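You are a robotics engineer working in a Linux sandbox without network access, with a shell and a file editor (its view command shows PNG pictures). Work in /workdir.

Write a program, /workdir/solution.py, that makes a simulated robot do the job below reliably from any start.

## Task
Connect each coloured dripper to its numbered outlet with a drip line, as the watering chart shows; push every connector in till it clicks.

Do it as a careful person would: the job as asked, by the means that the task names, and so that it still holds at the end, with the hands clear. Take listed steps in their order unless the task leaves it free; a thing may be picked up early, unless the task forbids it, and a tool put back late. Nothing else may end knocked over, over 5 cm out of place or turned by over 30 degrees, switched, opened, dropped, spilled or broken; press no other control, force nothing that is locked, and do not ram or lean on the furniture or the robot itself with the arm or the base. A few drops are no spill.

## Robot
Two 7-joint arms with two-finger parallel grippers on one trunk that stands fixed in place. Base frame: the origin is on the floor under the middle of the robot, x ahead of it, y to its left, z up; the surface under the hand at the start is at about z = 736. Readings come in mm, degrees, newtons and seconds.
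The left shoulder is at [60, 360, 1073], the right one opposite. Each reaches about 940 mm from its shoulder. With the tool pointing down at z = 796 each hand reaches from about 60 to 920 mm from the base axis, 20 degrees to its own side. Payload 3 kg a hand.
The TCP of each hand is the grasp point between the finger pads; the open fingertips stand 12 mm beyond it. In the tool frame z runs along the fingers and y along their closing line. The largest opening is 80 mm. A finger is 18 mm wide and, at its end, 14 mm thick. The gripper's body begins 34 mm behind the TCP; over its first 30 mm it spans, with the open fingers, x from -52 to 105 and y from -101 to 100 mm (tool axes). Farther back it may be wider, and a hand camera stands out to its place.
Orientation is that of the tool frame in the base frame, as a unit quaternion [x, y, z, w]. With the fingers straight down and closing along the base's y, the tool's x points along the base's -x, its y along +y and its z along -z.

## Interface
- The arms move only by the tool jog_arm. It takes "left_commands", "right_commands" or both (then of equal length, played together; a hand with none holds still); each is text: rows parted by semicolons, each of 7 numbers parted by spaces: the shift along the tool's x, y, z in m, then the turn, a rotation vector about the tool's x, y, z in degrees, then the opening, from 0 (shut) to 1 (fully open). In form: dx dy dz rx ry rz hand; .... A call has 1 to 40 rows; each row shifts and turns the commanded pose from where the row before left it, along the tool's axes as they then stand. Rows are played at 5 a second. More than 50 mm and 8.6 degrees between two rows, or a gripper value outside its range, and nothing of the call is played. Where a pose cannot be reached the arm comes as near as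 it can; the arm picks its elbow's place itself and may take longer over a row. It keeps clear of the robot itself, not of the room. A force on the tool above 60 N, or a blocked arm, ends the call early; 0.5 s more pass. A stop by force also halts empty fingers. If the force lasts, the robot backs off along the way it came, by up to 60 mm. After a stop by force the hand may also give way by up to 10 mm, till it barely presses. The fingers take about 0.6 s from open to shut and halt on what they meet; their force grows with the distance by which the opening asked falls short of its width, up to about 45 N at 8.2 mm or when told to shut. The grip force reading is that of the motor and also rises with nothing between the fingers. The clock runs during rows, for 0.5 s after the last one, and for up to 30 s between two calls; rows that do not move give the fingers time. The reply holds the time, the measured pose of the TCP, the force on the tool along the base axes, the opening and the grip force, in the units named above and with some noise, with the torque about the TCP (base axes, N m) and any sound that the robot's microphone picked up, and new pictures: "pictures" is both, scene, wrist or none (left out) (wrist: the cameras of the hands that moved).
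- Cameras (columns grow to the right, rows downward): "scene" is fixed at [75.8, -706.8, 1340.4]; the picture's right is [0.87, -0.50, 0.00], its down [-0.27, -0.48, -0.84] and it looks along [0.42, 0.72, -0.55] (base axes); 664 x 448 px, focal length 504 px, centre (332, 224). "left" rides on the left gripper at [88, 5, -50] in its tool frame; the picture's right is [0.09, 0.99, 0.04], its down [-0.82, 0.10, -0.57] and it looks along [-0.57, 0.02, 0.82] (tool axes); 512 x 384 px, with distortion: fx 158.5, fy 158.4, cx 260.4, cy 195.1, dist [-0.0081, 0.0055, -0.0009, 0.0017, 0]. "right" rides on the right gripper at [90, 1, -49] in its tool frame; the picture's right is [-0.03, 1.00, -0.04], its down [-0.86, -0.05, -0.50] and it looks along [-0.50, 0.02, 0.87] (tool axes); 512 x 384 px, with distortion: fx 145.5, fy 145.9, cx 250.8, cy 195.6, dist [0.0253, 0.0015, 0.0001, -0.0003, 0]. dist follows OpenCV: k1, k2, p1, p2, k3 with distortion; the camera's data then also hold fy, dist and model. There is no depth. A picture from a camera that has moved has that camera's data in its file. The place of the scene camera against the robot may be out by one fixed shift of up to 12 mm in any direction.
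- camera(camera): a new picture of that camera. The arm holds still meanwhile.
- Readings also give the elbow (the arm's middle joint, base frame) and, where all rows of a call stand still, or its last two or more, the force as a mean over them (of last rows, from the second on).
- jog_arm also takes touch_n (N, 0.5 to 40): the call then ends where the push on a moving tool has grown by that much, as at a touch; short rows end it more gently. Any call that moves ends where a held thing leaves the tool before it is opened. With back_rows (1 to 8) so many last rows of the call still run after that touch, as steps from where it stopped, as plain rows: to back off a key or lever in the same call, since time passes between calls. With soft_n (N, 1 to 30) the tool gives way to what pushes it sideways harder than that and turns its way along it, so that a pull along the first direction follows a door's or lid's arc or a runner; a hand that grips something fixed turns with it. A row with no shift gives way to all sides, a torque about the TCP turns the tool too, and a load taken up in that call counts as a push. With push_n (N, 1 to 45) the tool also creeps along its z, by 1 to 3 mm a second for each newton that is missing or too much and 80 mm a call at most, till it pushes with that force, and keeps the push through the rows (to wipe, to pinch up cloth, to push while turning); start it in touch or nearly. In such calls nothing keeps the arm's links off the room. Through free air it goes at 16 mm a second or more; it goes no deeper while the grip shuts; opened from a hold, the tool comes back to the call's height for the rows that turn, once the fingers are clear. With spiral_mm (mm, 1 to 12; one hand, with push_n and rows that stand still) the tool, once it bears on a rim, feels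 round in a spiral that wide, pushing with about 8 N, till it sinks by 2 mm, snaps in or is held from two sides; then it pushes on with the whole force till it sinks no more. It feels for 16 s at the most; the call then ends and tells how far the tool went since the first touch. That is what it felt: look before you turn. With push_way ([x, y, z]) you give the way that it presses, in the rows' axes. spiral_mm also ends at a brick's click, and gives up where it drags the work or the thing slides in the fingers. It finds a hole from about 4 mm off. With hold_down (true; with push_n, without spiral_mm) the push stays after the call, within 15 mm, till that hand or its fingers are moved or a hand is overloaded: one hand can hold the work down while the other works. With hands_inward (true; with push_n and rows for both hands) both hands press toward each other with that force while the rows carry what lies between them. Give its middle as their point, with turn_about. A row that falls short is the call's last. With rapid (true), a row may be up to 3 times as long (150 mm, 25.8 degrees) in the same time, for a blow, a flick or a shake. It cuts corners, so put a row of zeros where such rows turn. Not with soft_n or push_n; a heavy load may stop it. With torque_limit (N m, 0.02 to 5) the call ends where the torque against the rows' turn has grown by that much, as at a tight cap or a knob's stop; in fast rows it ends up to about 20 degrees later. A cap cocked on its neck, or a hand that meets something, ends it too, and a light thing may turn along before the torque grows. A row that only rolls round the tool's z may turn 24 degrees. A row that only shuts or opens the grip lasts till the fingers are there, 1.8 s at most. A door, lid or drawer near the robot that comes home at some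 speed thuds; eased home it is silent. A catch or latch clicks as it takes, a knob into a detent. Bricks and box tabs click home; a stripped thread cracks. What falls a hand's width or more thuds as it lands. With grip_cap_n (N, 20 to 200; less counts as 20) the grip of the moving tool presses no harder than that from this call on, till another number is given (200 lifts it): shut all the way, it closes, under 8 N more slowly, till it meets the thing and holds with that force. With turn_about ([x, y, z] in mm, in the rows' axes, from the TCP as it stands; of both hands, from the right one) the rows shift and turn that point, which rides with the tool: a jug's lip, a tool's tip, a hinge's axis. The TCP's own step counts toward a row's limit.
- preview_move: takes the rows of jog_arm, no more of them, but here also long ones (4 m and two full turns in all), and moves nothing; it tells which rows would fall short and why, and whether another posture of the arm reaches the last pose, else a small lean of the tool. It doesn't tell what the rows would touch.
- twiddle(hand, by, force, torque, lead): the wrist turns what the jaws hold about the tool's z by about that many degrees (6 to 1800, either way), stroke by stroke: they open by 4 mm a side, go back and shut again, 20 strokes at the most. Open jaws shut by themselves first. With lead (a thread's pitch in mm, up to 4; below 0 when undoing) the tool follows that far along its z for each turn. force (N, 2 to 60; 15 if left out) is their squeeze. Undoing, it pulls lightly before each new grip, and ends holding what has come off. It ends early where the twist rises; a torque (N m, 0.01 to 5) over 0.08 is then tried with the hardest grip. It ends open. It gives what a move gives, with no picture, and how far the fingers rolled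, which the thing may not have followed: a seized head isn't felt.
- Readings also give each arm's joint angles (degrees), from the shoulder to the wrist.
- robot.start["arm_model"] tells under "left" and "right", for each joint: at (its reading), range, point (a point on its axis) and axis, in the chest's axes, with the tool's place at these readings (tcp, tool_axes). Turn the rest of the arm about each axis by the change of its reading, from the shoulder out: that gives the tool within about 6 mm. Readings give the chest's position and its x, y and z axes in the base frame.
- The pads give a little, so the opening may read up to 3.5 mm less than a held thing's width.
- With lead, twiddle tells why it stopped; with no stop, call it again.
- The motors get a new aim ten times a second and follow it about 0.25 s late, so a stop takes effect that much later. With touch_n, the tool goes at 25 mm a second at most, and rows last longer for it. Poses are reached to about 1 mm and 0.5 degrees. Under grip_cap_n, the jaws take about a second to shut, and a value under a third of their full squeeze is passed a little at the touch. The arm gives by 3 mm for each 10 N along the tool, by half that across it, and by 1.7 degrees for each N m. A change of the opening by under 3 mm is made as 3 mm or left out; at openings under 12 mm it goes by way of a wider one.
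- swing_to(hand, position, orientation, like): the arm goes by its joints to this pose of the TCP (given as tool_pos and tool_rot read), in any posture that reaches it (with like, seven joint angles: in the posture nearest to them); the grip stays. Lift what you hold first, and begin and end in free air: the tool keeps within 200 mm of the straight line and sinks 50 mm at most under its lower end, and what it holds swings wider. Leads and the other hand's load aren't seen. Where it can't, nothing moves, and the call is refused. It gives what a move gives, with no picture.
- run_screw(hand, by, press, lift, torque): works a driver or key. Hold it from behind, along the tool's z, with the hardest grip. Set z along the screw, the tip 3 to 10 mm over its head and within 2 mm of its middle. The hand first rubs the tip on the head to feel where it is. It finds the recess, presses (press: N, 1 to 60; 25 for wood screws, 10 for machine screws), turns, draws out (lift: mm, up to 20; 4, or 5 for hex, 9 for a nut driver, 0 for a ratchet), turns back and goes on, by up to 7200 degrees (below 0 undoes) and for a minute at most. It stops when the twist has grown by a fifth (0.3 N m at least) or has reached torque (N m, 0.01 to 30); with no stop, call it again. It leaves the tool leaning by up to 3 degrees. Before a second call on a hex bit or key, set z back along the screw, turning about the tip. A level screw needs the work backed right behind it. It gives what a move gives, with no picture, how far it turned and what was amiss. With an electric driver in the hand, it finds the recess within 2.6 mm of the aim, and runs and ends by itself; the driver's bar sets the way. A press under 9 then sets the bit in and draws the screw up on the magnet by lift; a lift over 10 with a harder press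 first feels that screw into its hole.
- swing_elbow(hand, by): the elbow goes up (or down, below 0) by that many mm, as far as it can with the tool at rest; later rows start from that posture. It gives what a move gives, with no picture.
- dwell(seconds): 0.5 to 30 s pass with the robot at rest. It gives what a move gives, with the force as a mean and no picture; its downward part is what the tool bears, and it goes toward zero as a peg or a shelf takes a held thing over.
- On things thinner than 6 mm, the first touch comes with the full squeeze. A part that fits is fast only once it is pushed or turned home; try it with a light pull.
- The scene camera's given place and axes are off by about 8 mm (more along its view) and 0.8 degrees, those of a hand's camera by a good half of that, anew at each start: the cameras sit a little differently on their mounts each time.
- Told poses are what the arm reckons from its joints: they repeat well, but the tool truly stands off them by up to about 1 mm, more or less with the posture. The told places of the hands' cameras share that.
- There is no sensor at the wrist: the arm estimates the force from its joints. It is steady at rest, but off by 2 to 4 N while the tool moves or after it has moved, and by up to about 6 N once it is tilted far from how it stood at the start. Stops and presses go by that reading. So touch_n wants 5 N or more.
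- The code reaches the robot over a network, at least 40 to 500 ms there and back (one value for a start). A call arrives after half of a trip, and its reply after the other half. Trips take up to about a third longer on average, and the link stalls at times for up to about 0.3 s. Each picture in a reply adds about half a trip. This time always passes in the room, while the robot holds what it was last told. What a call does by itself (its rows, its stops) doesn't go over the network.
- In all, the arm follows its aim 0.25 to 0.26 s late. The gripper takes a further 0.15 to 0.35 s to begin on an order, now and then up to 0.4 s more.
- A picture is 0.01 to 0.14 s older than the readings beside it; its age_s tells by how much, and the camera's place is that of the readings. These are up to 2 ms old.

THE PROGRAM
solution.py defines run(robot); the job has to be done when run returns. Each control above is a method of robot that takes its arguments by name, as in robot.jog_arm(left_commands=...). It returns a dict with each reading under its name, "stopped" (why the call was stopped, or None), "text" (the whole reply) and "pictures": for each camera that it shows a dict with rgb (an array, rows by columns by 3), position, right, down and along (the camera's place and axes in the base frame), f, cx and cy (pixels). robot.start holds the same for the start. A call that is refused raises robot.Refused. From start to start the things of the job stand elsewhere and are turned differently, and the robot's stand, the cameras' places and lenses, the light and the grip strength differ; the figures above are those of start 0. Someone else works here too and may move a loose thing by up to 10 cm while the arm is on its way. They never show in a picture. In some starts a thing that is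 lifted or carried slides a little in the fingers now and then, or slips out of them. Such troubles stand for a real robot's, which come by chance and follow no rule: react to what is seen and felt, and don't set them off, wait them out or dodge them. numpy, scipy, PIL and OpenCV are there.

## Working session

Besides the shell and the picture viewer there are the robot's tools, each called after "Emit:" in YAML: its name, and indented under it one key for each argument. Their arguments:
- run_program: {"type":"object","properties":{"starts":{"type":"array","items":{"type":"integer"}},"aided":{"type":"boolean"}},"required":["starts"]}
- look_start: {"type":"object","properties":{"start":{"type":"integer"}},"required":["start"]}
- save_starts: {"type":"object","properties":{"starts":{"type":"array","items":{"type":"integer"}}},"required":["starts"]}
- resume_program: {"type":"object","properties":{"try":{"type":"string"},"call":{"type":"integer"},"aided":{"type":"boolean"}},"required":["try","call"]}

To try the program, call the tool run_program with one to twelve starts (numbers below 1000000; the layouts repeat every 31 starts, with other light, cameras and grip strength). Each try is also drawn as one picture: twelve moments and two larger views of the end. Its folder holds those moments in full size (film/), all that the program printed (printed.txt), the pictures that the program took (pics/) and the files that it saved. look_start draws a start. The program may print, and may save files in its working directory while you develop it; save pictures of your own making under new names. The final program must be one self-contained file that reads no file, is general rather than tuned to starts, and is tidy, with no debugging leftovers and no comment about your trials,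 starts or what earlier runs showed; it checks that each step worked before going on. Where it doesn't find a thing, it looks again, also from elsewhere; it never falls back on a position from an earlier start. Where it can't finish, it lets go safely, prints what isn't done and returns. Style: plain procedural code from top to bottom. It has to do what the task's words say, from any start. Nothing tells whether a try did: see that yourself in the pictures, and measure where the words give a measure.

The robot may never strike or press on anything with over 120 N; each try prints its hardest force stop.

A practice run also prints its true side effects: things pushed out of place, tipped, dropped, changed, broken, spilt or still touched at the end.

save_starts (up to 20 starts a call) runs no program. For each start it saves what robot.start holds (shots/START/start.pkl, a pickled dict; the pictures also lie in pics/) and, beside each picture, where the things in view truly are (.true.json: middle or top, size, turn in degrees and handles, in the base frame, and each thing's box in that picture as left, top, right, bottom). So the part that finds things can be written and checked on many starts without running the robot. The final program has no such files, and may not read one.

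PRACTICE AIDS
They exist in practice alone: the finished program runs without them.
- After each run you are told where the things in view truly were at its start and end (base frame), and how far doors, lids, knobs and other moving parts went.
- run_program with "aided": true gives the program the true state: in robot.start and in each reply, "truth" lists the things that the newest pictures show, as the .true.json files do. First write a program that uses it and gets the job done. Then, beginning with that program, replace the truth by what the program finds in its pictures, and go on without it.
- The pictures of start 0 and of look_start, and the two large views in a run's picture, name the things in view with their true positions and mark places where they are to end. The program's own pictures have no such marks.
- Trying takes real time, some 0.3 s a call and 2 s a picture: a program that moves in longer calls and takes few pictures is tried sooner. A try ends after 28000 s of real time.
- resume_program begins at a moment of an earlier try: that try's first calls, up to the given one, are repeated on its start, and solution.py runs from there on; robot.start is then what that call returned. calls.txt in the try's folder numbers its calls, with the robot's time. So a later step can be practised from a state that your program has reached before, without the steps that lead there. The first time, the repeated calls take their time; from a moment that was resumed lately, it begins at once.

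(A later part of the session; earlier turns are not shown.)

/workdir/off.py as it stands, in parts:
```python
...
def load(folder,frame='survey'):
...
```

```bash
cd /workdir && sed -n 1400,1700p solution.py
```

```text
        body = ndimage.binary_opening(orange.mean(1) > 0.5, np.ones(48))
        if body.any():
            return gaps[body][0]
    return None


def let_go(job, hand):
    job.held[hand] = None
    set_fingers(job, hand, AJAR)
    pose = tool_pose(job, hand)
    move(job, {hand: [shifted(pose, [-3, 0, 30]), shifted(pose, [-35, 0, 70])]}, step=15)


def press_home(job, hand, port, gap):
    """Push a connector that sticks in its port on the back of its body, raising its sagging tail."""
    pose, clicks = (seated(job, port).centre + [-30 - gap, 0, 1], attitude(0, 8)), job.clicks
    job.opening[hand] = AJAR - 4
    move(job, {hand: [shifted(pose, [-10, 0, 40])]}, step=10)
    if move(job, {hand: [pose]}, step=5, touch_n=7):
        set_fingers(job, hand, 12)
        move(job, {hand: [shifted(pose, 14 * AHEAD)]}, step=1, touch_n=6)
        set_fingers(job, hand, 0)
        for rise in (1, 4, 7, 10):
            if job.reading[hand + "_opening"] < 2:
                break
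            move(job, {hand: [(np.r_[tool_pose(job, hand)[0][0], pose[0][1:]] + rise * UP, pose[1])]})
            push(job, hand, rise=3)
            if job.clicks > clicks:
                break
    let_go(job, hand)


def make_sure(job, hand, port):
    """See that a connector is in its port, and press it again if it has not clicked."""
    job.plugged.discard(port)
    for presses_left in (2, 1, 0):
        gap, clicks = gap_at(job, hand, port), job.clicks
        if gap is None or gap > 5:
            job.clicked.discard(port)
        if gap is None:
            raise Mishap(f"port {port} is empty")
        if port in job.clicked or not presses_left:
            break
        press_home(job, hand, port, gap)
        if job.clicks > clicks:
            job.clicked.add(port)
    job.plugged.add(port)


def insert(job, hand, port):
    """Feel for the hole with the held connector, push it in till it clicks, and let go."""
    hole, clicks = job.ports[port], job.clicks
    carry(job, {hand: [presenting(job, hand, hole + [-45, 0, 35])]})
    for search in (3, 5, 7):
        look_in_hand(job, hand)
        tilt = plugging_tilt(job, hand, port)
        home = presenting(job, hand, seated(job, port).centre, tilt)
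        ready = presenting(job, hand, hole + [-28, 0, 0.7 - 0.4 * tilt], tilt)
        carry(job, {hand: [shifted(ready, [-4, 0, 18]), ready]}, touch=9)
        push(job, hand, spiral_mm=search)
        snapped_in = job.clicks > clicks
        if snapped_in or caught_in_hole(job, hand):
            if not snapped_in and tool_pose(job, hand)[0][0] < home[0][0]:
                push(job, hand, rise=2)
            let_go(job, hand)
            if job.clicks > clicks:
                job.clicked.add(port)
            return
        slid = tool_pose(job, hand)[0][0] > home[0][0] - 5
        carry(job, {hand: [shifted(tool_pose(job, hand), -14 * AHEAD)]}, touch=25)
        if slid:
            break
    give_up(job, hand, "the connector did not go in")


def plug_in(job, hand, port):
    """Insert the held connector, or else lay it down; then look what the port holds."""
    try:
        insert(job, hand, port)
    except Mishap as mishap:
        print(f"port {port}: {mishap}")
        lay_down(job, hand)
    make_sure(job, hand, port)


# ---------------------------------------------------------------- one line

HANG_HEIGHT = 590.0             # of the held tail, when the line hangs clear of everything
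DROOP = 40.0                    # how far a held line runs on before it hangs straight down
TOPPLE = 60.0                   # how far a hanging end comes along as it is laid down
ATTEMPTS = 8


def holding_up(job, hand, x, y, z, yaw=0.0):
    """A pose with the held tail at that height, from which the line hangs down over (x, y)."""
    aside = length((np.array([x, y, z + 150]) - shoulder(job, hand))[1:])
    axes = leaning(yaw, min(roomy_pitch(job, hand, x + 40, aside), z / 8))
    connector = in_hand(job, hand, (np.zeros(3), axes))
    droop = 2 * DROOP * np.sin(np.radians(45 - connector.tilt / 2)) * direction(connector.yaw)
    return np.array([x, y, z]) + droop - tail_of(connector), axes


def lift_clear(job, hand):
    """Lift the held line from among the others, keeping it drawn, till it hangs free."""
    y = tail_of(in_hand(job, hand))[1]
    bounds = [y - 300 * SIDE[hand], shoulder(job, hand)[1] - 420 * SIDE[hand]]
    bounds += [job.ports[port][1] + 60 * SIDE[hand] for port in job.plugged]
    top = np.clip(max(bounds, key=lambda bound: bound * SIDE[hand]), -350, 350)
    for share, z in ((0, 250), (0.5, 420), (1, HANG_HEIGHT)):
        carry(job, {hand: [holding_up(job, hand, LANE - 15, y + share * (top - y), z)]})
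        raise_elbow(job, hand)


def lay_out(job, hand, spot, last_y):
    """Lower the hanging end onto that spot, and lay the line out till the hand is at last_y."""
    def pose_at(aside):
        x = min(spot[0] + np.interp(aside, (260, LINE_LENGTH), (0, 40)), LANE + 25)
        z = np.interp(aside, (0, 90, 250, LINE_LENGTH), (530, 480, 350, 130))
        return holding_up(job, hand, x, spot[1] + way * (aside - TOPPLE), z, way * aside / 12)

    way = np.sign(last_y - spot[1])
    span = min(abs(last_y - spot[1]) + TOPPLE, LINE_LENGTH)
    carry(job, {hand: [shifted(pose_at(0), (HANG_HEIGHT - 530) * UP)]})
    for part in np.linspace(0, span, 9).reshape(3, 3):
        raise_elbow(job, hand)
        if not move(job, {hand: [pose_at(aside) for aside in part]}, step=10, turn=4):
            check_holds(job)
            carry(job, {hand: [pose_at(part[-1])]})
    raise_elbow(job, hand)
    check_holds(job)


def tug(job, hand):
    """Draw the line straight, away from its anchor; tell whether it came taut at its full length."""
    anchor = anchor_for(job, hand)
    carry(job, {hand: [tail_pose(job, hand, anchor, LINE_LENGTH - 25)]})
    move(job, {hand: [tail_pose(job, hand, anchor, LINE_LENGTH + 30)]}, step=1.7, touch_n=6)
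    taut = bool(job.reading["stopped"])
    check_holds(job)
    move(job, {hand: [tail_pose(job, hand, anchor, LINE_LENGTH - 25)]}, step=15)
    return taut


def take_first_end(job):
    """Take any loose line by one end, above all one that the next connection would cover."""
    def worth(connector):
        inward = SIDE[hand] * (job.ports[job.goal[hand]][1] - connector.centre[1])
        return 200 * (inward > -70) + 0.25 * inward - 400 * (SIDE[hand] * connector.axis[1] < -0.3)

    for hand, stretch in (("right", (job.row_end["right"] - 120, 20)), ("left", (job.limit["left"] - 40, 40)),
                          ("right", (job.limit["right"] + 40, -100))):
        if take(job, hand, stretch, worth):
            return
        park(job, hand)
    raise Mishap("no loose line can be taken")


def take_second_end(job, hand):
    """Take the loose end of the line that is held or plugged at its other end, and prove it by a tug."""
    def worth(connector):
        expected = connector.centre if job.last_seen[hand] is None else job.last_seen[hand]
        astray = length((connector.centre - expected) * [0.5, 1, 0])
        near_enough = length(tail_of(connector) - anchor_for(job, hand)) < LINE_LENGTH + 20
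        return -30 * astray if astray < 70 and near_enough else None

    if job.last_seen[hand] is None:
        stretch = anchor_for(job, hand)[1] + SIDE[hand] * np.array([30, 450])
    else:
        stretch = job.last_seen[hand][1] + np.array([-55, 55])
    if not take(job, hand, stretch, worth):
        job.last_seen[hand] = None
        raise Mishap("the other end of the line cannot be taken")
    if not tug(job, hand):
        lay_down(job, hand)
        job.failed_at += [job.last_seen[hand]] * 4
        job.last_seen[hand] = None
        raise Mishap("the end that was taken belongs to another line")


def share_line(job, holder):
    """Lay the far end of the held line out for the other hand; together they bring it to its ports."""
    def cost(points):
        to_take, to_hold = ((points - shoulder(job, h))[..., :2] for h in (hand, holder))
        across = np.abs(to_hold[..., 1])
        beyond = [length(to_take) - 690, length(to_hold) - 640, (across - 430) / 4, across - 520]
        return np.maximum(beyond, 0).sum(0) + 2 * overtwist(job, hand, points, 95 * SIDE[hand])

    hand = OTHER[holder]
    spot = clear_spot(job, cost)
    lift_clear(job, holder)
    lay_out(job, holder, spot, job.limit[holder] - 20 * SIDE[holder])
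    job.last_seen[hand] = spot
    take_second_end(job, hand)
    y = job.ports[job.goal["left"]][1]
    carry(job, {"left": [easy(job, "left", LANE, y, CARRY_HEIGHT + 25)],
                "right": [easy(job, "right", LANE, y - LINE_LENGTH + 20, CARRY_HEIGHT + 25)]})
    carry(job, {"right": [easy(job, "right", LANE + 30, y - LINE_LENGTH + 70)]})


def plug_in_alone(job, port):
    """With the right hand, lay the far end of the held line out to the right, and plug the near one in."""
    y = job.ports[port][1]
    spot = clear_spot(job, lambda points: np.interp(y - points[..., 1], (0, 270, 360, 410, 910), (280, 18, 0, 0, 300)))
    lift_clear(job, "right")
    lay_out(job, "right", spot, y - 30)
    plug_in(job, "right", port)
    withdraw(job, "right")
    job.last_seen["right"] = spot


def connect_once(job):
    """Go on with one line from wherever it stands."""
    if job.plugged.isdisjoint(job.goal.values()):
        if not any(job.held.values()):
            take_first_end(job)
        if job.held["right"] and job.goal["right"] in COLOURS:
            plug_in_alone(job, job.goal["left"])
        else:
            share_line(job, "right" if job.held["right"] else "left")
    for hand, port in job.goal.items():
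        if port not in job.plugged:
            if not job.held[hand]:
                take_second_end(job, hand)
            plug_in(job, hand, port)
            park(job, hand)


def connect(job, colour):
    """Join a dripper to its outlet, beginning afresh after each mishap."""
    pair = sorted((colour, job.chart[colour]), key=lambda port: -job.ports[port][1])
    job.goal, job.last_seen, job.failed_at = dict(zip(HANDS, pair)), dict.fromkeys(HANDS), []
    for attempts_left in reversed(range(ATTEMPTS)):
        if job.plugged.issuperset(pair):
            return
        try:
            connect_once(job)
        except (Mishap, job.robot.Refused) as mishap:
            print(f"{colour}: {mishap}")
            for hand in HANDS:
                if not (job.held[hand] and attempts_left):
                    lay_down(job, hand)


def inspect(job):
    """Look at every port again, press home what has not clicked, and forget what has come out."""
    for hand in HANDS:
        own = [port for port in job.plugged if SIDE[hand] * (job.ports[port][1] - 20) > 0]
        for port in sorted(own, key=lambda p: -SIDE[hand] * job.ports[p][1]):
            try:
                make_sure(job, hand, port)
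            except Mishap as mishap:
                print(mishap)
        park(job, hand)


def run(robot):
    job = SimpleNamespace(
        robot=robot, reading=dict(robot.start, pictures={}), origin=ROUGH_BENCH_HEIGHT * UP, axes=np.eye(3),
        aim={h: read_pose(robot.start, h) for h in HANDS}, opening=dict.fromkeys(HANDS, WIDE),
        mount={h: np.zeros(6) for h in HANDS}, gain={}, held=dict.fromkeys(HANDS),
        last_seen=dict.fromkeys(HANDS), clicks=0, hauls_left=4,
        ports={}, chart={}, goal={}, plugged=set(), clicked=set())
    try:
        find_row(job)
        calibrate(job)
        find_ports(job)
        read_chart(job)
        for hand in HANDS:
            park(job, hand)
        clear_edge(job)
        with contextlib.suppress(Mishap):
            clear_row(job)
        for _ in range(2):
            for colour in sorted(COLOURS, key=lambda c: -job.ports[c][1]):
                connect(job, colour)
            inspect(job)
            if job.plugged == set(job.ports):
                break
    except (Stuck, robot.Refused) as trouble:
        print("Cannot go on:", trouble)
        for hand in HANDS:
            if job.opening[hand] == 0:
                with contextlib.suppress(robot.Refused):
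                    lay_down(job, hand)
    undone = [colour for colour in COLOURS if not job.clicked >= {colour, job.chart.get(colour)}]
    print("Not connected: " + ", ".join(undone) if undone else "All five drippers are connected.")
```

```bash
cd /workdir && ls runs/043_start406/pics | tail -30 | tr '\n' ' '; echo; sed -n 1,6p runs/043_start406/calls.txt | cut -c1-300; cat > /tmp/red.py <<'E'
import glob,json,cv2,numpy as np
tiles=[]
for d in ['042_start389','042_start390','042_start391','043_start398','043_start400','043_start402','043_start406','043_start408','043_start409']:
    fs=sorted(glob.glob(f'runs/{d}/pics/*_left.png')+glob.glob(f'runs/{d}/pics/*_left.jpg'),key=lambda f:int(f.split('/')[-1].split('_')[0]))[-6:]
    f=max(fs,key=lambda f:json.load(open(f.rsplit('.',1)[0]+'.json'))['position'][1])
    im=cv2.imread(f)[110:330,130:400]; im=cv2.resize(im,None,fx=1.5,fy=1.5,interpolation=cv2.INTER_CUBIC)[::-1,::-1].copy()
    cv2.putText(im,d[-3:]+' '+f.split('/')[-1],(5,20),0,0.6,(0,255,255),2); tiles.append(im)
cv2.imwrite('/tmp/red_ends.png',np.vstack([np.hstack(tiles[i:i+3]) for i in (0,3,6)]))
E
python3 /tmp/red.py
```

```text
776_right.json 776_right.png 777_right.json 777_right.png 778_right.json 778_right.png 792_right.json 792_right.png 798_right.json 798_right.png 805_left.json 805_left.png 807_left.json 807_left.png 809_left.json 809_left.png 810_left.json 810_left.png 811_left.json 811_left.png 821_right.json 821_right.png 822_right.json 822_right.png 824_right.json 824_right.png 825_right.json 825_right.png 826_right.json 826_right.png 
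1 1.8 s jog_arm
2 3.7 s jog_arm
3 6.0 s jog_arm
4 8.4 s jog_arm
5 10.4 s jog_arm
6 12.4 s jog_arm
```

View /workdir/runs/043_start407/film.png

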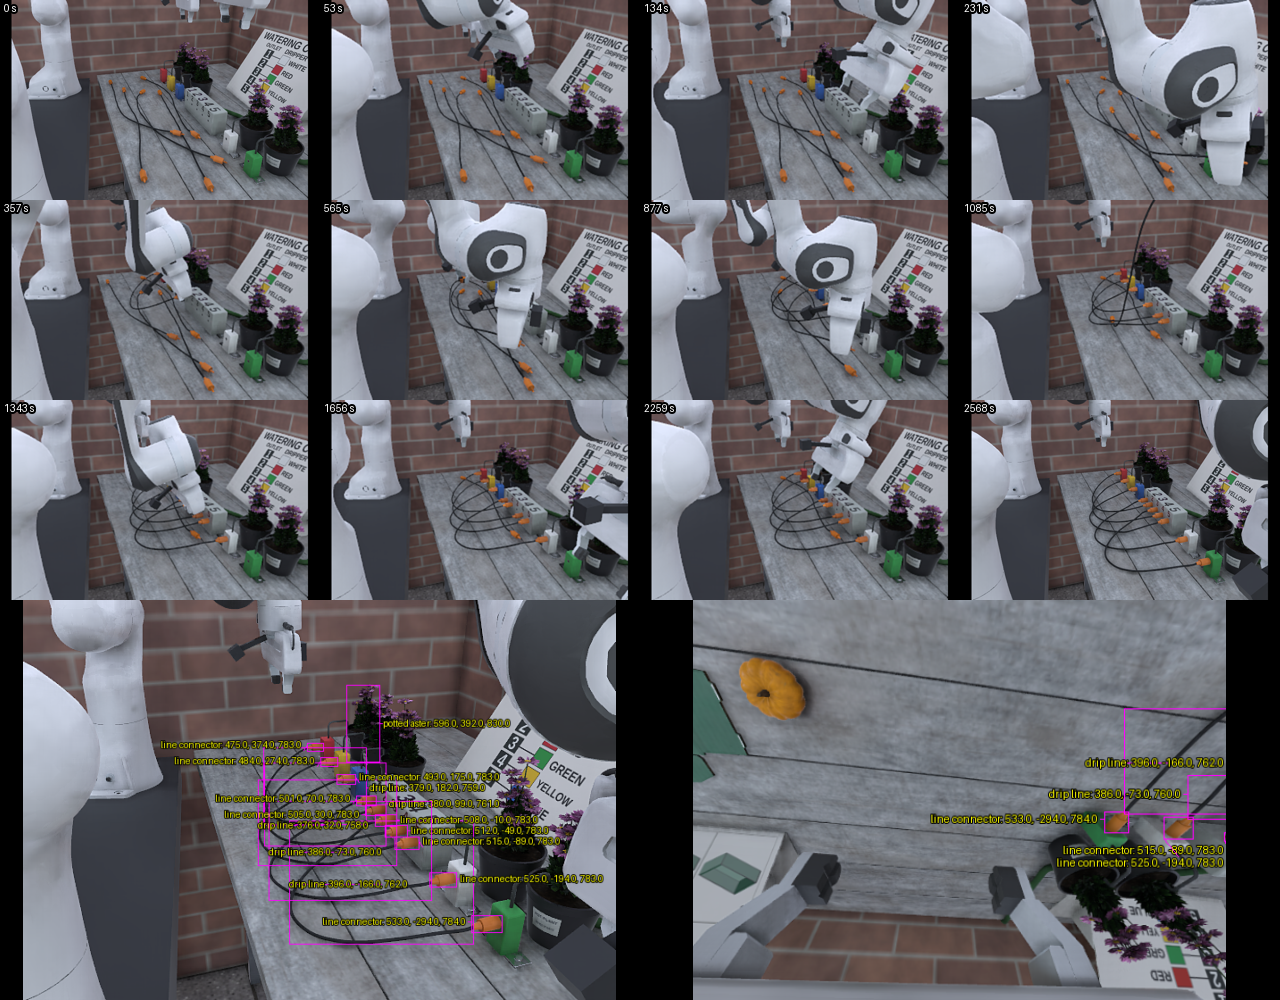

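View /tmp/red_ends.png

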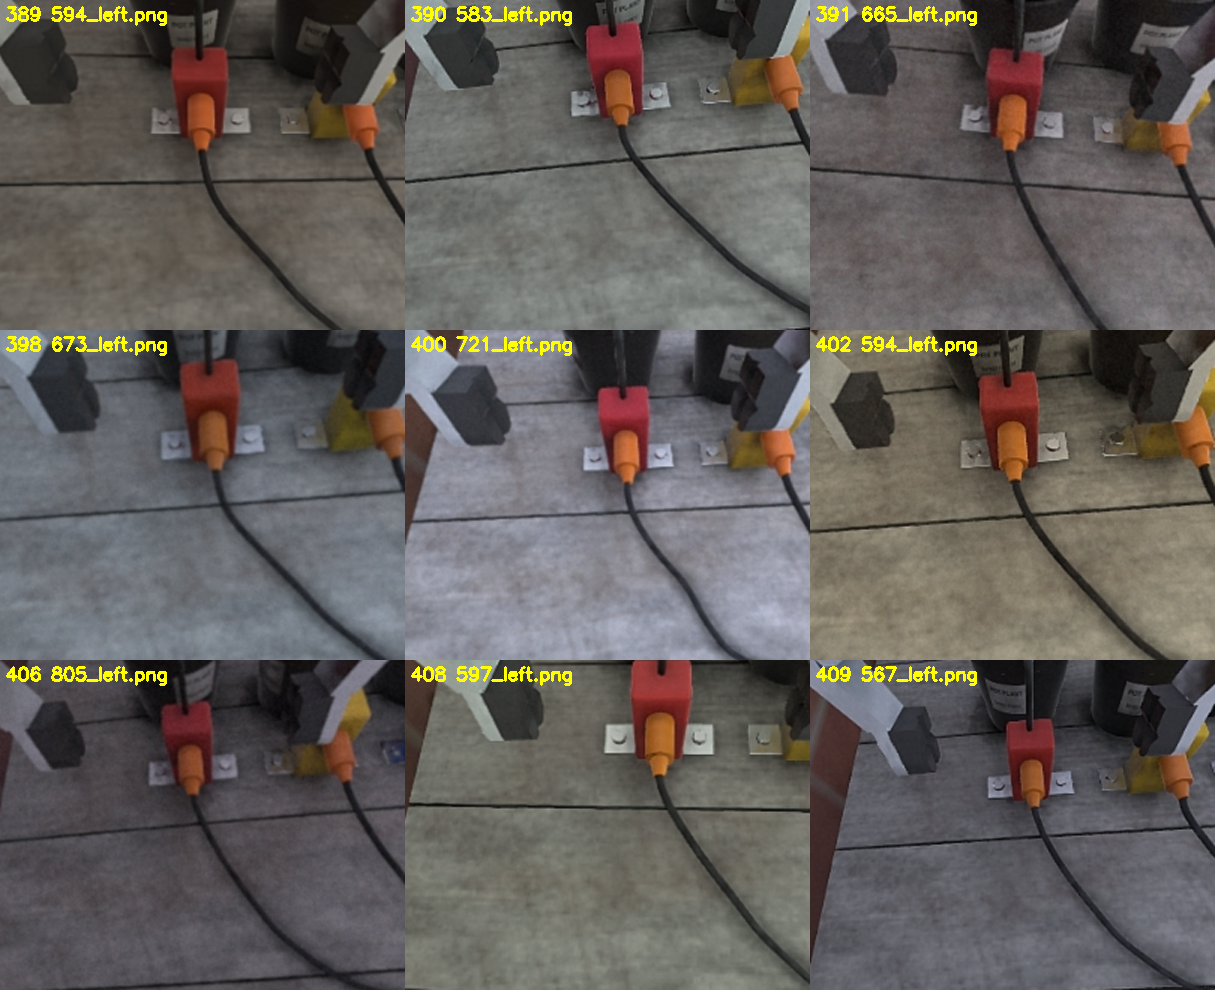

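```bash
cd /workdir && cat mont.py; ls runs/043_start407/pics/*_right.png | wc -l; cat runs/043_start407/pics/$(ls runs/043_start407/pics | grep json | head -50 | tail -1); awk '$2>1400 && $2<1720' runs/043_start407/calls.txt | awk '{printf "%s:%s:%s ", $1,$2,substr($4,1,3)}'; echo; ls runs/043_start407/pics | grep png | sort -n | tail -190 | tr '\n' ' '
```

```text
import cv2,numpy as np,sys,glob
def mont(ims,cols,out='v/b.png'):
    ims=list(ims)
    H=max(i.shape[0] for i in ims);W=max(i.shape[1] for i in ims)
    ims=[cv2.copyMakeBorder(i if i.ndim==3 else cv2.cvtColor(i,cv2.COLOR_GRAY2BGR),0,H-i.shape[0],0,W-i.shape[1],cv2.BORDER_CONSTANT) for i in ims]
    while len(ims)%cols: ims.append(ims[0]*0)
    cv2.imwrite(out,np.vstack([np.hstack(ims[i:i+cols]) for i in range(0,len(ims),cols)]))
if __name__=='__main__':
    cols=int(sys.argv[1]); sc=float(sys.argv[2]); ims=[]
    for f in sys.argv[3:]:
        im=cv2.imread(f)
        if 'scene' not in f and 'film' not in f: im=im[::-1,::-1]
        im=cv2.resize(im,None,fx=sc,fy=sc,interpolation=cv2.INTER_CUBIC if sc>1 else cv2.INTER_AREA)
        cv2.putText(im,f.split('/')[-1][:-4],(4,14),0,0.5,(0,255,255),1)
        ims.append(im)
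    mont(ims,cols)
239
{"position": [393.3, -313.9, 1009.9], "right": [-0.1957, 0.9789, 0.0583], "down": [0.9751, 0.188, 0.1178], "along": [0.1044, 0.08, -0.9914], "f": 184.5, "cx": 242.0, "cy": 185.6, "fy": 184.1, "dist": [-0.0045, 0.0005, 0.0005, 0.0003, 0], "model": "radial", "age_s": 0.112}554:1401.4:jog 555:1403.0:jog 556:1404.3:jog 557:1406.0:jog 558:1407.3:jog 559:1409.3:jog 560:1415.5:jog 561:1417.0:jog 562:1420.5:jog 563:1422.3:swi 564:1423.6:jog 565:1425.0:swi 566:1427.8:jog 567:1429.2:swi 568:1431.7:jog 569:1433.1:swi 570:1435.3:jog 571:1436.8:swi 572:1438.3:jog 573:1439.6:swi 574:1441.3:jog 575:1442.9:jog 576:1444.5:jog 577:1445.7:swi 578:1448.1:jog 579:1449.2:jog 580:1450.8:jog 581:1452.4:jog 582:1454.0:jog 583:1455.1:jog 584:1460.3:swi 585:1461.7:jog 586:1463.2:jog 587:1464.7:jog 588:1466.4:jog 589:1467.4:jog 590:1469.1:jog 591:1470.2:jog 592:1471.9:jog 593:1473.0:jog 594:1474.9:jog 595:1481.1:jog 596:1482.7:jog 597:1486.6:jog 598:1488.1:swi 599:1489.5:jog 600:1490.9:swi 601:1493.3:jog 602:1494.7:swi 603:1496.2:jog 604:1497.7:swi 605:1499.4:jog 606:1501.1:jog 607:1502.3:swi 608:1504.3:jog 609:1505.8:swi 610:1507.2:jog 611:1508.8:swi 612:1510.3:jog 613:1511.6:jog 614:1513.2:jog 615:1514.3:jog 616:1516.8:jog 617:1518.6:jog 618:1520.3:jog 619:1521.4:jog 620:1523.4:jog 621:1529.7:jog 622:1531.2:jog 623:1534.7:jog 624:1536.2:swi 625:1537.5:jog 626:1539.0:swi 627:1541.5:jog 628:1542.8:swi 629:1545.8:jog 630:1547.0:swi 631:1549.8:jog 632:1551.3:swi 633:1552.8:jog 634:1554.1:swi 635:1555.6:jog 636:1558.0:jog 637:1559.4:jog 638:1560.6:swi 639:1561.8:jog 640:1562.8:jog 641:1564.4:jog 642:1565.8:jog 643:1567.5:jog 644:1568.7:jog 645:1573.5:swi 646:1574.9:jog 647:1576.4:jog 648:1577.9:jog 649:1579.7:jog 650:1580.7:jog 651:1582.7:jog 652:1583.8:jog 653:1585.5:jog 654:1586.6:jog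 655:1588.5:jog 656:1595.2:jog 657:1596.7:jog 658:1600.6:jog 659:1602.1:swi 660:1603.3:jog 661:1604.8:swi 662:1608.0:jog 663:1609.5:swi 664:1611.0:jog 665:1612.4:swi 666:1613.9:jog 667:1615.4:jog 668:1616.7:swi 669:1618.7:jog 670:1620.2:swi 671:1621.4:jog 672:1623.0:swi 673:1624.2:swi 674:1625.8:jog 675:1627.1:jog 676:1628.8:jog 677:1629.8:jog 678:1631.7:jog 679:1632.9:jog 680:1634.5:jog 681:1635.7:jog 682:1637.7:jog 683:1640.8:jog 684:1642.7:jog 685:1643.8:swi 686:1645.4:jog 687:1646.9:jog 688:1648.7:swi 689:1650.2:jog 690:1651.3:jog 691:1652.5:swi 692:1654.3:jog 693:1656.4:jog 694:1658.5:jog 695:1660.6:jog 696:1662.7:jog 697:1665.6:jog 698:1667.5:jog 699:1668.7:swi 700:1672.2:jog 701:1673.4:swi 702:1676.1:jog 703:1678.7:jog 704:1680.6:jog 705:1682.5:jog 706:1684.4:jog 707:1687.3:jog 708:1689.2:jog 709:1690.5:swi 710:1694.7:jog 711:1695.8:swi 712:1697.4:jog 713:1698.7:jog 714:1700.5:jog 715:1701.9:jog 716:1704.3:jog 717:1705.7:jog 718:1707.7:jog 719:1711.2:jog 720:1713.1:jog 721:1714.3:swi 722:1715.8:jog 723:1717.2:jog 724:1718.8:jog 
581_right.png 582_right.png 583_right.png 591_right.png 592_right.png 593_right.png 594_right.png 595_right.png 602_right.png 603_right.png 604_right.png 605_right.png 606_right.png 614_left.png 616_left.png 618_left.png 619_left.png 648_left.png 650_left.png 652_left.png 654_left.png 655_left.png 675_left.png 677_left.png 679_left.png 681_left.png 682_left.png 711_left.png 713_left.png 715_left.png 717_left.png 718_left.png 738_left.png 740_left.png 742_left.png 744_left.png 745_left.png 755_right.png 756_right.png 758_right.png 759_right.png 760_right.png 766_right.png 767_right.png 768_right.png 769_right.png 770_right.png 777_left.png 779_left.png 781_left.png 782_left.png 792_right.png 793_right.png 794_right.png 795_right.png 796_right.png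 803_right.png 804_right.png 805_right.png 806_right.png 807_right.png 815_left.png 817_left.png 819_left.png 820_left.png 831_right.png 832_right.png 833_right.png 834_right.png 835_right.png 844_right.png 845_right.png 846_right.png 847_right.png 848_right.png 856_left.png 858_left.png 860_left.png 861_left.png 871_right.png 872_right.png 873_right.png 874_right.png 875_right.png 881_right.png 882_right.png 883_right.png 884_right.png 885_right.png 893_left.png 895_left.png 897_left.png 898_left.png 910_right.png 911_right.png 912_right.png 913_right.png 914_right.png 923_right.png 924_right.png 925_right.png 926_right.png 927_right.png 935_left.png 937_left.png 939_left.png 940_left.png 951_right.png 952_right.png 953_right.png 954_right.png 955_right.png 962_right.png 963_right.png 964_right.png 965_right.png 966_right.png 974_left.png 976_left.png 978_left.png 979_left.png 990_right.png 991_right.png 992_right.png 993_right.png 994_right.png 1003_right.png 1004_right.png 1005_right.png 1006_right.png 1007_right.png 1015_left.png 1017_left.png 1019_left.png 1020_left.png 1029_right.png 1030_right.png 1031_right.png 1032_right.png 1033_right.png 1040_left.png 1042_left.png 1044_left.png 1045_left.png 1046_left.png 1056_right.png 1057_right.png 1058_right.png 1064_right.png 1065_right.png 1066_right.png 1067_right.png 1068_right.png 1075_right.png 1076_right.png 1078_right.png 1079_right.png 1080_right.png 1089_right.png 1090_right.png 1091_right.png 1092_right.png 1093_right.png 1102_right.png 1103_right.png 1104_right.png 1105_right.png 1106_right.png 1107_right.png 1108_right.png 1109_right.png 1133_right.png 1139_right.png 1143_right.png 1144_right.png 1145_right.png 1146_right.png 1147_right.png 1159_right.png 1166_right.png 1174_left.png 1176_left.png 1178_left.png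 1179_left.png 1180_left.png 1191_right.png 1192_right.png 1193_right.png 1194_right.png 1195_right.png 
```

```bash
cd /workdir && P=runs/043_start407/pics; python3 mont.py 3 1.0 $P/606_right.png $P/618_left.png $P/619_left.png $P/655_left.png $P/682_left.png $P/745_left.png $P/760_right.png $P/1068_right.png $P/1076_right.png
```

```text
(no output)
```

View /workdir/v/b.png

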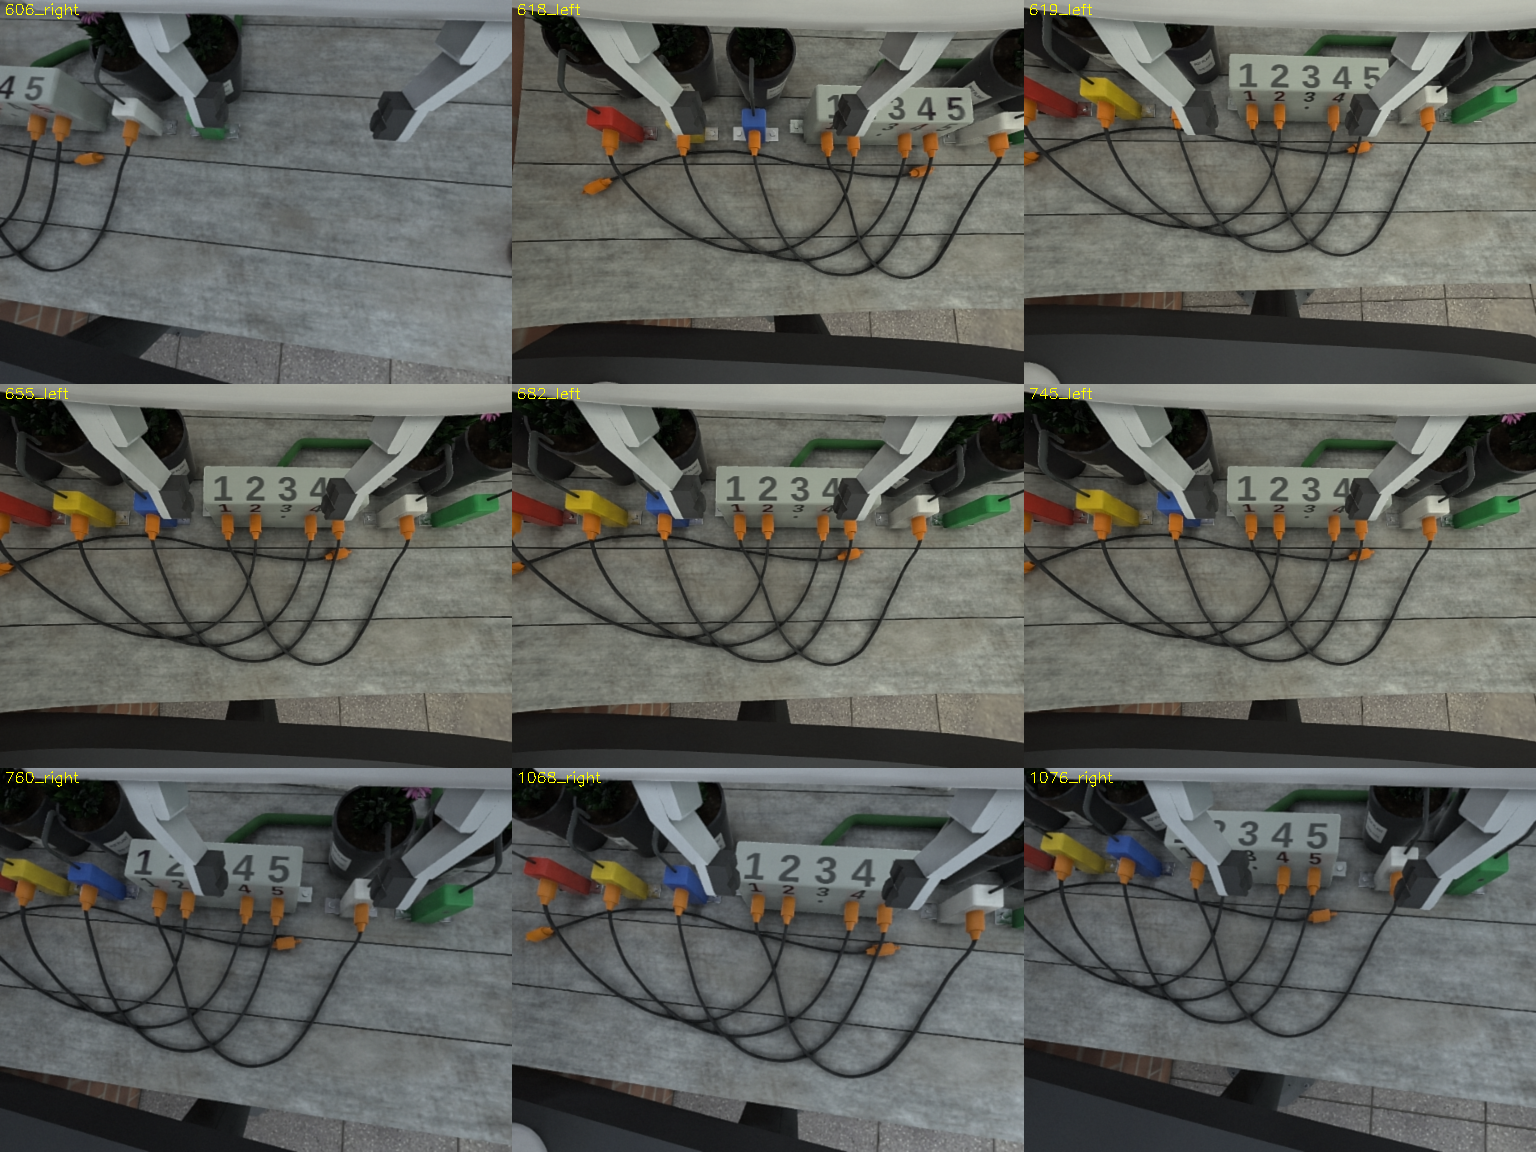

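```bash
cd /workdir && cat build.sh && cat final.py | head -50 && ls src && cat check.py && ./build.sh && tail -75 solution.py
```

```text
#!/bin/sh
cd /workdir && cat src/[a-y]_*.py src/zz_debug.py > solution.py && python3 -c "import solution" && (python3 -m pyflakes solution.py 2>/dev/null; true)
"""build the tidy program: sources without trace/mark statements"""
import ast,glob,sys,re
s=''.join(open(f).read() for f in sorted(glob.glob('/workdir/src/[a-y]_*.py')))
L=s.split('\n'); drop=set()
for n in ast.walk(ast.parse(s)):
    if isinstance(n,ast.Expr) and isinstance(n.value,ast.Call) and getattr(n.value.func,'id','') in ('trace','mark'):
        drop|=set(range(n.lineno-1,n.end_lineno))
s='\n'.join(l for k,l in enumerate(L) if k not in drop).rstrip('\n')+'\n'
T=ast.parse(s)
open(sys.argv[1] if len(sys.argv)>1 else '/workdir/solution.py','w').write(s)
used={n.id for n in ast.walk(T) if isinstance(n,ast.Name) and isinstance(n.ctx,ast.Load)}
for n in T.body:
    names=[n.name] if isinstance(n,(ast.FunctionDef,ast.ClassDef)) else [t.id for t in getattr(n,'targets',[])]
    for x in names:
        if x not in used and x!='run': print('unused',x)
for f in ast.walk(T):
    if isinstance(f,ast.FunctionDef):
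        ld={n.id for n in ast.walk(f) if isinstance(n,ast.Name) and isinstance(n.ctx,ast.Load)}
        st={n.id for n in ast.walk(f) if isinstance(n,ast.Name) and isinstance(n.ctx,ast.Store)}|{a.arg for a in f.args.args}
        if st-ld-{'_'}: print('unused in',f.name,st-ld-{'_'})
print(len(s.split('\n')),'lines; long:',[k+1 for k,l in enumerate(s.split('\n')) if len(l)>120],re.findall(r'trace|truth|true_|mark\(|open\(',s))
a_motion.py
b_camera.py
c_station.py
d_connectors.py
e_room.py
f_take.py
g_plug.py
h_line.py
z_collect.py
zz_debug.py
"""check end state of aided runs from log truth: which ports joined, depth"""
import pickle,sys,numpy as np
for run in sys.argv[1:]:
    L=pickle.load(open(run+'/log.pkl','rb'))
    tr=open(run+'/trace.txt').read().split('\n')
    c=lambda s:sum(s in l for l in tr)
    print(run,'mish',c('MISHAP'),'rake',c(' rake '),'nudge',c(' nudge '),'rev',c('grip (180'),'crowd2',c('crowded 2'),'press',c(' tail '),'halt',c('carry halted'),'OOR',c('OOR'),'thud',c('thud'),'snaps',c('snap'),'uncaught',sum('caught [' in l and 'False' in l for l in tr),tr[-2][-40:])
        ports={}, chart={}, goal={}, plugged=set(), clicked=set())
    try:
        find_row(job)
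        calibrate(job)
        find_ports(job)
        read_chart(job)
        mark(job, "ready")
        for hand in HANDS:
            park(job, hand)
        clear_edge(job)
        with contextlib.suppress(Mishap):
            clear_row(job)
        for _ in range(2):
            for colour in sorted(COLOURS, key=lambda c: -job.ports[c][1]):
                trace("=====", colour)
                connect(job, colour)
                mark(job, "line")
            inspect(job)
            if job.plugged == set(job.ports):
                break
    except (Stuck, robot.Refused) as trouble:
        print("Cannot go on:", trouble)
        for hand in HANDS:
            if job.opening[hand] == 0:
                with contextlib.suppress(robot.Refused):
                    lay_down(job, hand)
    undone = [colour for colour in COLOURS if not job.clicked >= {colour, job.chart.get(colour)}]
    print("Not connected: " + ", ".join(undone) if undone else "All five drippers are connected.")


import pickle as _pickle, copy as _copy, time as _time, sys as _sys, traceback as _tb
_LOG=[]; _OUT=[]
def _fmt(a):
    if isinstance(a,(float,np.floating)): return f"{a:.2f}"
    if isinstance(a,np.ndarray): return np.array2string(a,precision=1,suppress_small=True,max_line_width=250)
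    if isinstance(a,(list,tuple)): return '('+' '.join(_fmt(x) for x in a)+')'
    return str(a)
def trace(*a):
    t=[r['time'] for k,r in _LOG if k=='reply' and 'time' in r]
    s=f"#{sum(k=='reply' for k,r in _LOG)-1} t{t[-1] if t else 0} "+' '.join(_fmt(x) for x in a)
    if _LOG: _OUT.append(s)
    else: print(s)
    if a[0]=='MISHAP' and sum('MISHAP' in l for l in _OUT)>=_MAXM: raise Stuck('debug: too many mishaps')
    if a[0]=='=====' and sum('=====' in l for l in _OUT)>_MAXL: raise Stuck('debug: enough lines')
_MAXM=14; _MAXL=99
def force(job,hand): return np.array(job.reading[hand+"_wrist_force"],float)@job.axes
def true_near(job,hand,spot):
    r=job.robot.camera(camera=hand)
    T=[(np.array(t['centre'])-job.origin)@job.axes for t in r.get('truth') or [] if t['name']=='line connector']
    return [t for t in T if t[2]>25 and t[0]<-30]
def true_offset(job,connector):
    T=[(np.array(t['centre'])-job.origin)@job.axes for t in job.reading.get('truth') or [] if t['name']=='line connector']
    T=[t-connector.centre for t in T if length(t-connector.centre)<25]
    return ('TRUE',min(T,key=length)) if T else ''
def mark(job,name):
    _LOG.append(('mark',(name,{k:_copy.deepcopy(v) for k,v in vars(job).items() if k not in ('robot','reading','views')})))
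class _Spy:
    def __init__(s,robot): s._r=robot; s.start=robot.start; s.Refused=robot.Refused; s._keep(robot.start,'start',{})
    def _keep(s,r,name,kw):
        d=dict(r); d['call']=(name,kw); d['pictures']={c:dict(p,rgb=cv2.imencode('.png',np.asarray(p['rgb']))[1]) for c,p in (r.get('pictures') or {}).items()}
        d['who']=[f.name for f in _tb.extract_stack()[-9:-2]]
        _LOG.append(('reply',d))
        odd=[l.replace('out of reach, approached as far as the arm can','OOR')[:100] for l in r['text'].split('\n') if not l.startswith(('left_','right_','chest','time','left joints','right joints','taken','stops so far','every row')) and not (l.startswith('hardest press') and any(l in o for o in _OUT))]
        if odd and name!='swing_elbow': trace('   ..',[w for w in d['who'] if w not in ('move','play')][-2:],odd)
    def __getattr__(s,name):
        def f(**kw):
            r=getattr(s._r,name)(**kw); s._keep(r,name,kw); return r
        return f
_run=run
def run(robot):
    t=_time.time(); c=_time.process_time()
    try: _run(_Spy(robot))
    finally:
        trace('real',_time.time()-t,'cpu',_time.process_time()-c,'pics',sum(len(r['pictures']) for k,r in _LOG if k=='reply'))
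        _pickle.dump(_LOG,open('log.pkl','wb')); open('trace.txt','w').write('\n'.join(_OUT)+'\n')
```

Emit:
run_program:
  starts: [407,406,404,395]

```text
start 407: the program ran to its end; ended at 1863 s after 719 calls; force stops 0; side effects: none; picture: runs/044_start407/film.png
truly, at the start (base frame, mm): drip line middle [297.0, 129.0, 747.0]; line connector middle [257.0, 390.0, 751.0], turned -175.0 degrees; line connector middle [430.0, -87.0, 752.0], turned 40.0 degrees; drip line middle [313.0, 17.0, 746.0]; line connector middle [307.0, 287.0, 751.0], turned -1.0 degrees; line connector middle [298.0, -252.0, 751.0], turned 179.0 degrees; drip line middle [470.0, 159.0, 746.0]; line connector middle [410.0, 414.0, 751.0], turned 33.0 degrees; line connector middle [481.0, -107.0, 751.0], turned -162.0 degrees; drip line middle [446.0, -42.0, 746.0]; line connector middle [448.0, 228.0, 751.0], turned 0.0 degrees; line connector middle [438.0, -313.0, 751.0], turned 178.0 degrees; drip line middle [380.0, -2.0, 747.0]; line connector middle [380.0, 251.0, 751.0], turned -39.0 degrees; line connector middle [498.0, -235.0, 752.0], turned -127.0 degrees; potted aster middle [596.0, 392.0, 830.0], turned -102.0 degrees
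truly, at the end (base frame, mm): drip line middle [386.0, -78.0, 760.0]; line connector middle [524.0, -194.0, 783.0], turned 96.0 degrees; line connector middle [501.0, 70.0, 783.0], turned 104.0 degrees; drip line middle [379.0, 183.0, 758.0]; line connector middle [474.0, 374.0, 783.0], turned -83.0 degrees; line connector middle [505.0, 30.0, 783.0], turned -92.0 degrees; drip line middle [379.0, 100.0, 760.0]; line connector middle [484.0, 274.0, 783.0], turned -84.0 degrees; line connector middle [512.0, -50.0, 783.0], turned -86.0 degrees; drip line middle [377.0, 26.0, 759.0]; line connector middle [493.0, 175.0, 783.0], turned -84.0 degrees; line connector middle [516.0, -89.0, 783.0], turned -89.0 degrees; drip line middle [396.0, -167.0, 761.0]; line connector middle [533.0, -293.0, 784.0], turned -97.0 degrees; line connector middle [508.0, -10.0, 783.0], turned -85.0 degrees; potted aster middle [596.0, 392.0, 830.0], turned -102.0 degrees
white: port white is empty
All five drippers are connected.

start 406: the program ran to its end; ended at 1605 s after 716 calls; force stops 0; side effects: none; picture: runs/044_start406/film.png
truly, at the start (base frame, mm): drip line middle [263.0, 58.0, 741.0]; line connector middle [283.0, 323.0, 746.0], turned -17.0 degrees; line connector middle [281.0, -210.0, 746.0], turned -176.0 degrees; drip line middle [370.0, -65.0, 741.0]; line connector middle [287.0, 173.0, 746.0], turned 39.0 degrees; line connector middle [330.0, -322.0, 746.0], turned 164.0 degrees; drip line middle [450.0, 182.0, 742.0]; line connector middle [392.0, 436.0, 746.0], turned -132.0 degrees; line connector middle [488.0, -84.0, 746.0], turned -1.0 degrees; drip line middle [439.0, -26.0, 742.0]; line connector middle [446.0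, 244.0, 747.0], turned -44.0 degrees; line connector middle [433.0, -297.0, 746.0], turned 178.0 degrees; drip line middle [423.0, 72.0, 741.0]; line connector middle [426.0, 342.0, 747.0], turned -43.0 degrees; line connector middle [423.0, -199.0, 746.0], turned 179.0 degrees; potted aster middle [614.0, -320.0, 826.0], turned -42.0 degrees
truly, at the end (base frame, mm): drip line middle [379.0, 179.0, 753.0]; line connector middle [497.0, 7.0, 778.0], turned -93.0 degrees; drip line middle [369.0, 12.0, 754.0]; line connector middle [494.0, 152.0, 778.0], turned -87.0 degrees; line connector middle [500.0, -113.0, 778.0], turned 107.0 degrees; drip line middle [378.0, -175.0, 756.0]; line connector middle [505.0, -318.0, 779.0], turned 114.0 degrees; line connector middle [498.0, -33.0, 778.0], turned 93.0 degrees; drip line middle [379.0, 83.0, 752.0]; line connector middle [491.0, 252.0, 778.0], turned -86.0 degrees; line connector middle [499.0, -73.0, 778.0], turned 110.0 degrees; drip line middle [372.0, -95.0, 755.0]; line connector middle [503.0, -218.0, 778.0], turned 91.0 degrees; line connector middle [496.0, 47.0, 778.0], turned 95.0 degrees; potted aster middle [600.0, 363.0, 825.0], turned -64.0 degrees; baby pumpkin middle [402.0, -765.0, 757.0], turned -89.0 degrees
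All five drippers are connected.

start 404: the program ran to its end; ended at 1620 s after 688 calls; force stops 0; side effects: none; picture: runs/044_start404/film.png
truly, at the start (base frame, mm): drip line middle [351.0, 83.0, 734.0]; line connector middle [344.0, 354.0, 740.0], turned 2.0 degrees; line connector middle [352.0, -187.0, 740.0], turned -180.0 degrees; drip line middle [412.0, -127.0, 736.0]; line connector middle [400.0, 138.0, 740.0], turned 15.0 degrees; line connector middle [392.0, -396.0, 740.0], turned 169.0 degrees; drip line middle [412.0, 103.0, 734.0]; line connector middle [435.0, 364.0, 740.0], turned -24.0 degrees; line connector middle [425.0, -166.0, 740.0], turned -173.0 degrees; drip line middle [470.0, -12.0, 734.0]; line connector middle [490.0, 251.0, 740.0], turned 8.0 degrees; line connector middle [469.0, -270.0, 740.0], turned -157.0 degrees; drip line middle [518.0, 52.0, 734.0]; line connector middle [520.0, 321.0, 740.0], turned 6.0 degrees; line connector middle [528.0, -214.0, 740.0], turned -162.0 degrees; potted aster middle [693.0, -187.0, 834.0], turned -53.0 degrees
truly, at the end (base frame, mm): drip line middle [448.0, 181.0, 748.0]; line connector middle [550.0, 370.0, 772.0], turned -87.0 degrees; line connector middle [568.0, 25.0, 771.0], turned -94.0 degrees; drip line middle [451.0, -166.0, 750.0]; line connector middle [585.0, -300.0, 772.0], turned 96.0 degrees; line connector middle [569.0, -15.0, 772.0], turned 94.0 degrees; drip line middle [440.0, 20.0, 748.0]; line connector middle [560.0, 170.0, 771.0], turned -82.0 degrees; line connector middle [573.0, -95.0, 772.0], turned 97.0 degrees; drip line middle [446.0, 92.0, 748.0]; line connector middle [555.0, 270.0, 772.0], turned -85.0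 degrees; line connector middle [572.0, -55.0, 771.0], turned -95.0 degrees; drip line middle [445.0, -76.0, 749.0]; line connector middle [580.0, -200.0, 772.0], turned 92.0 degrees; line connector middle [566.0, 65.0, 771.0], turned -95.0 degrees; potted aster middle [661.0, 385.0, 819.0], turned -95.0 degrees
port yellow: a hand could not bring its connector where it should go
yellow: port yellow is empty
All five drippers are connected.

start 395: the program ran to its end; ended at 1880 s after 799 calls; force stops 1, the hardest at 61 N; side effects: none; picture: runs/044_start395/film.png
truly, at the start (base frame, mm): drip line middle [367.0, 49.0, 737.0]; line connector middle [352.0, 320.0, 742.0], turned 3.0 degrees; line connector middle [377.0, -221.0, 742.0], turned -178.0 degrees; drip line middle [406.0, -159.0, 738.0]; line connector middle [337.0, 100.0, 742.0], turned 13.0 degrees; line connector middle [420.0, -425.0, 742.0], turned 176.0 degrees; drip line middle [434.0, -24.0, 738.0]; line connector middle [384.0, 235.0, 742.0], turned 8.0 degrees; line connector middle [393.0, -269.0, 743.0], turned 163.0 degrees; drip line middle [483.0, -53.0, 737.0]; line connector middle [477.0, 203.0, 742.0], turned -35.0 degrees; line connector middle [543.0, -314.0, 742.0], turned -173.0 degrees; drip line middle [527.0, 0.0, 737.0]; line connector middle [491.0, 266.0, 742.0], turned 21.0 degrees; line connector middle [549.0, -270.0, 742.0], turned -174.0 degrees; potted aster middle [686.0, -205.0, 836.0], turned -61.0 degrees
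truly, at the end (base frame, mm): drip line middle [427.0, 165.0, 750.0]; line connector middle [527.0, 348.0, 774.0], turned -84.0 degrees; line connector middle [553.0, 4.0, 774.0], turned -87.0 degrees; drip line middle [428.0, 74.0, 751.0]; line connector middle [534.0, 248.0, 774.0], turned -84.0 degrees; line connector middle [558.0, -76.0, 774.0], turned -87.0 degrees; drip line middle [423.0, 7.0, 751.0]; line connector middle [542.0, 149.0, 774.0], turned -85.0 degrees; line connector middle [561.0, -116.0, 774.0], turned -86.0 degrees; drip line middle [441.0, -189.0, 752.0]; line connector middle [576.0, -320.0, 774.0], turned -86.0 degrees; line connector middle [555.0, -36.0, 774.0], turned -86.0 degrees; drip line middle [431.0, -101.0, 751.0]; line connector middle [568.0, -221.0, 774.0], turned 95.0 degrees; line connector middle [548.0, 44.0, 774.0], turned -120.0 degrees; potted aster middle [635.0, 355.0, 821.0], turned -143.0 degrees
All five drippers are connected.
```

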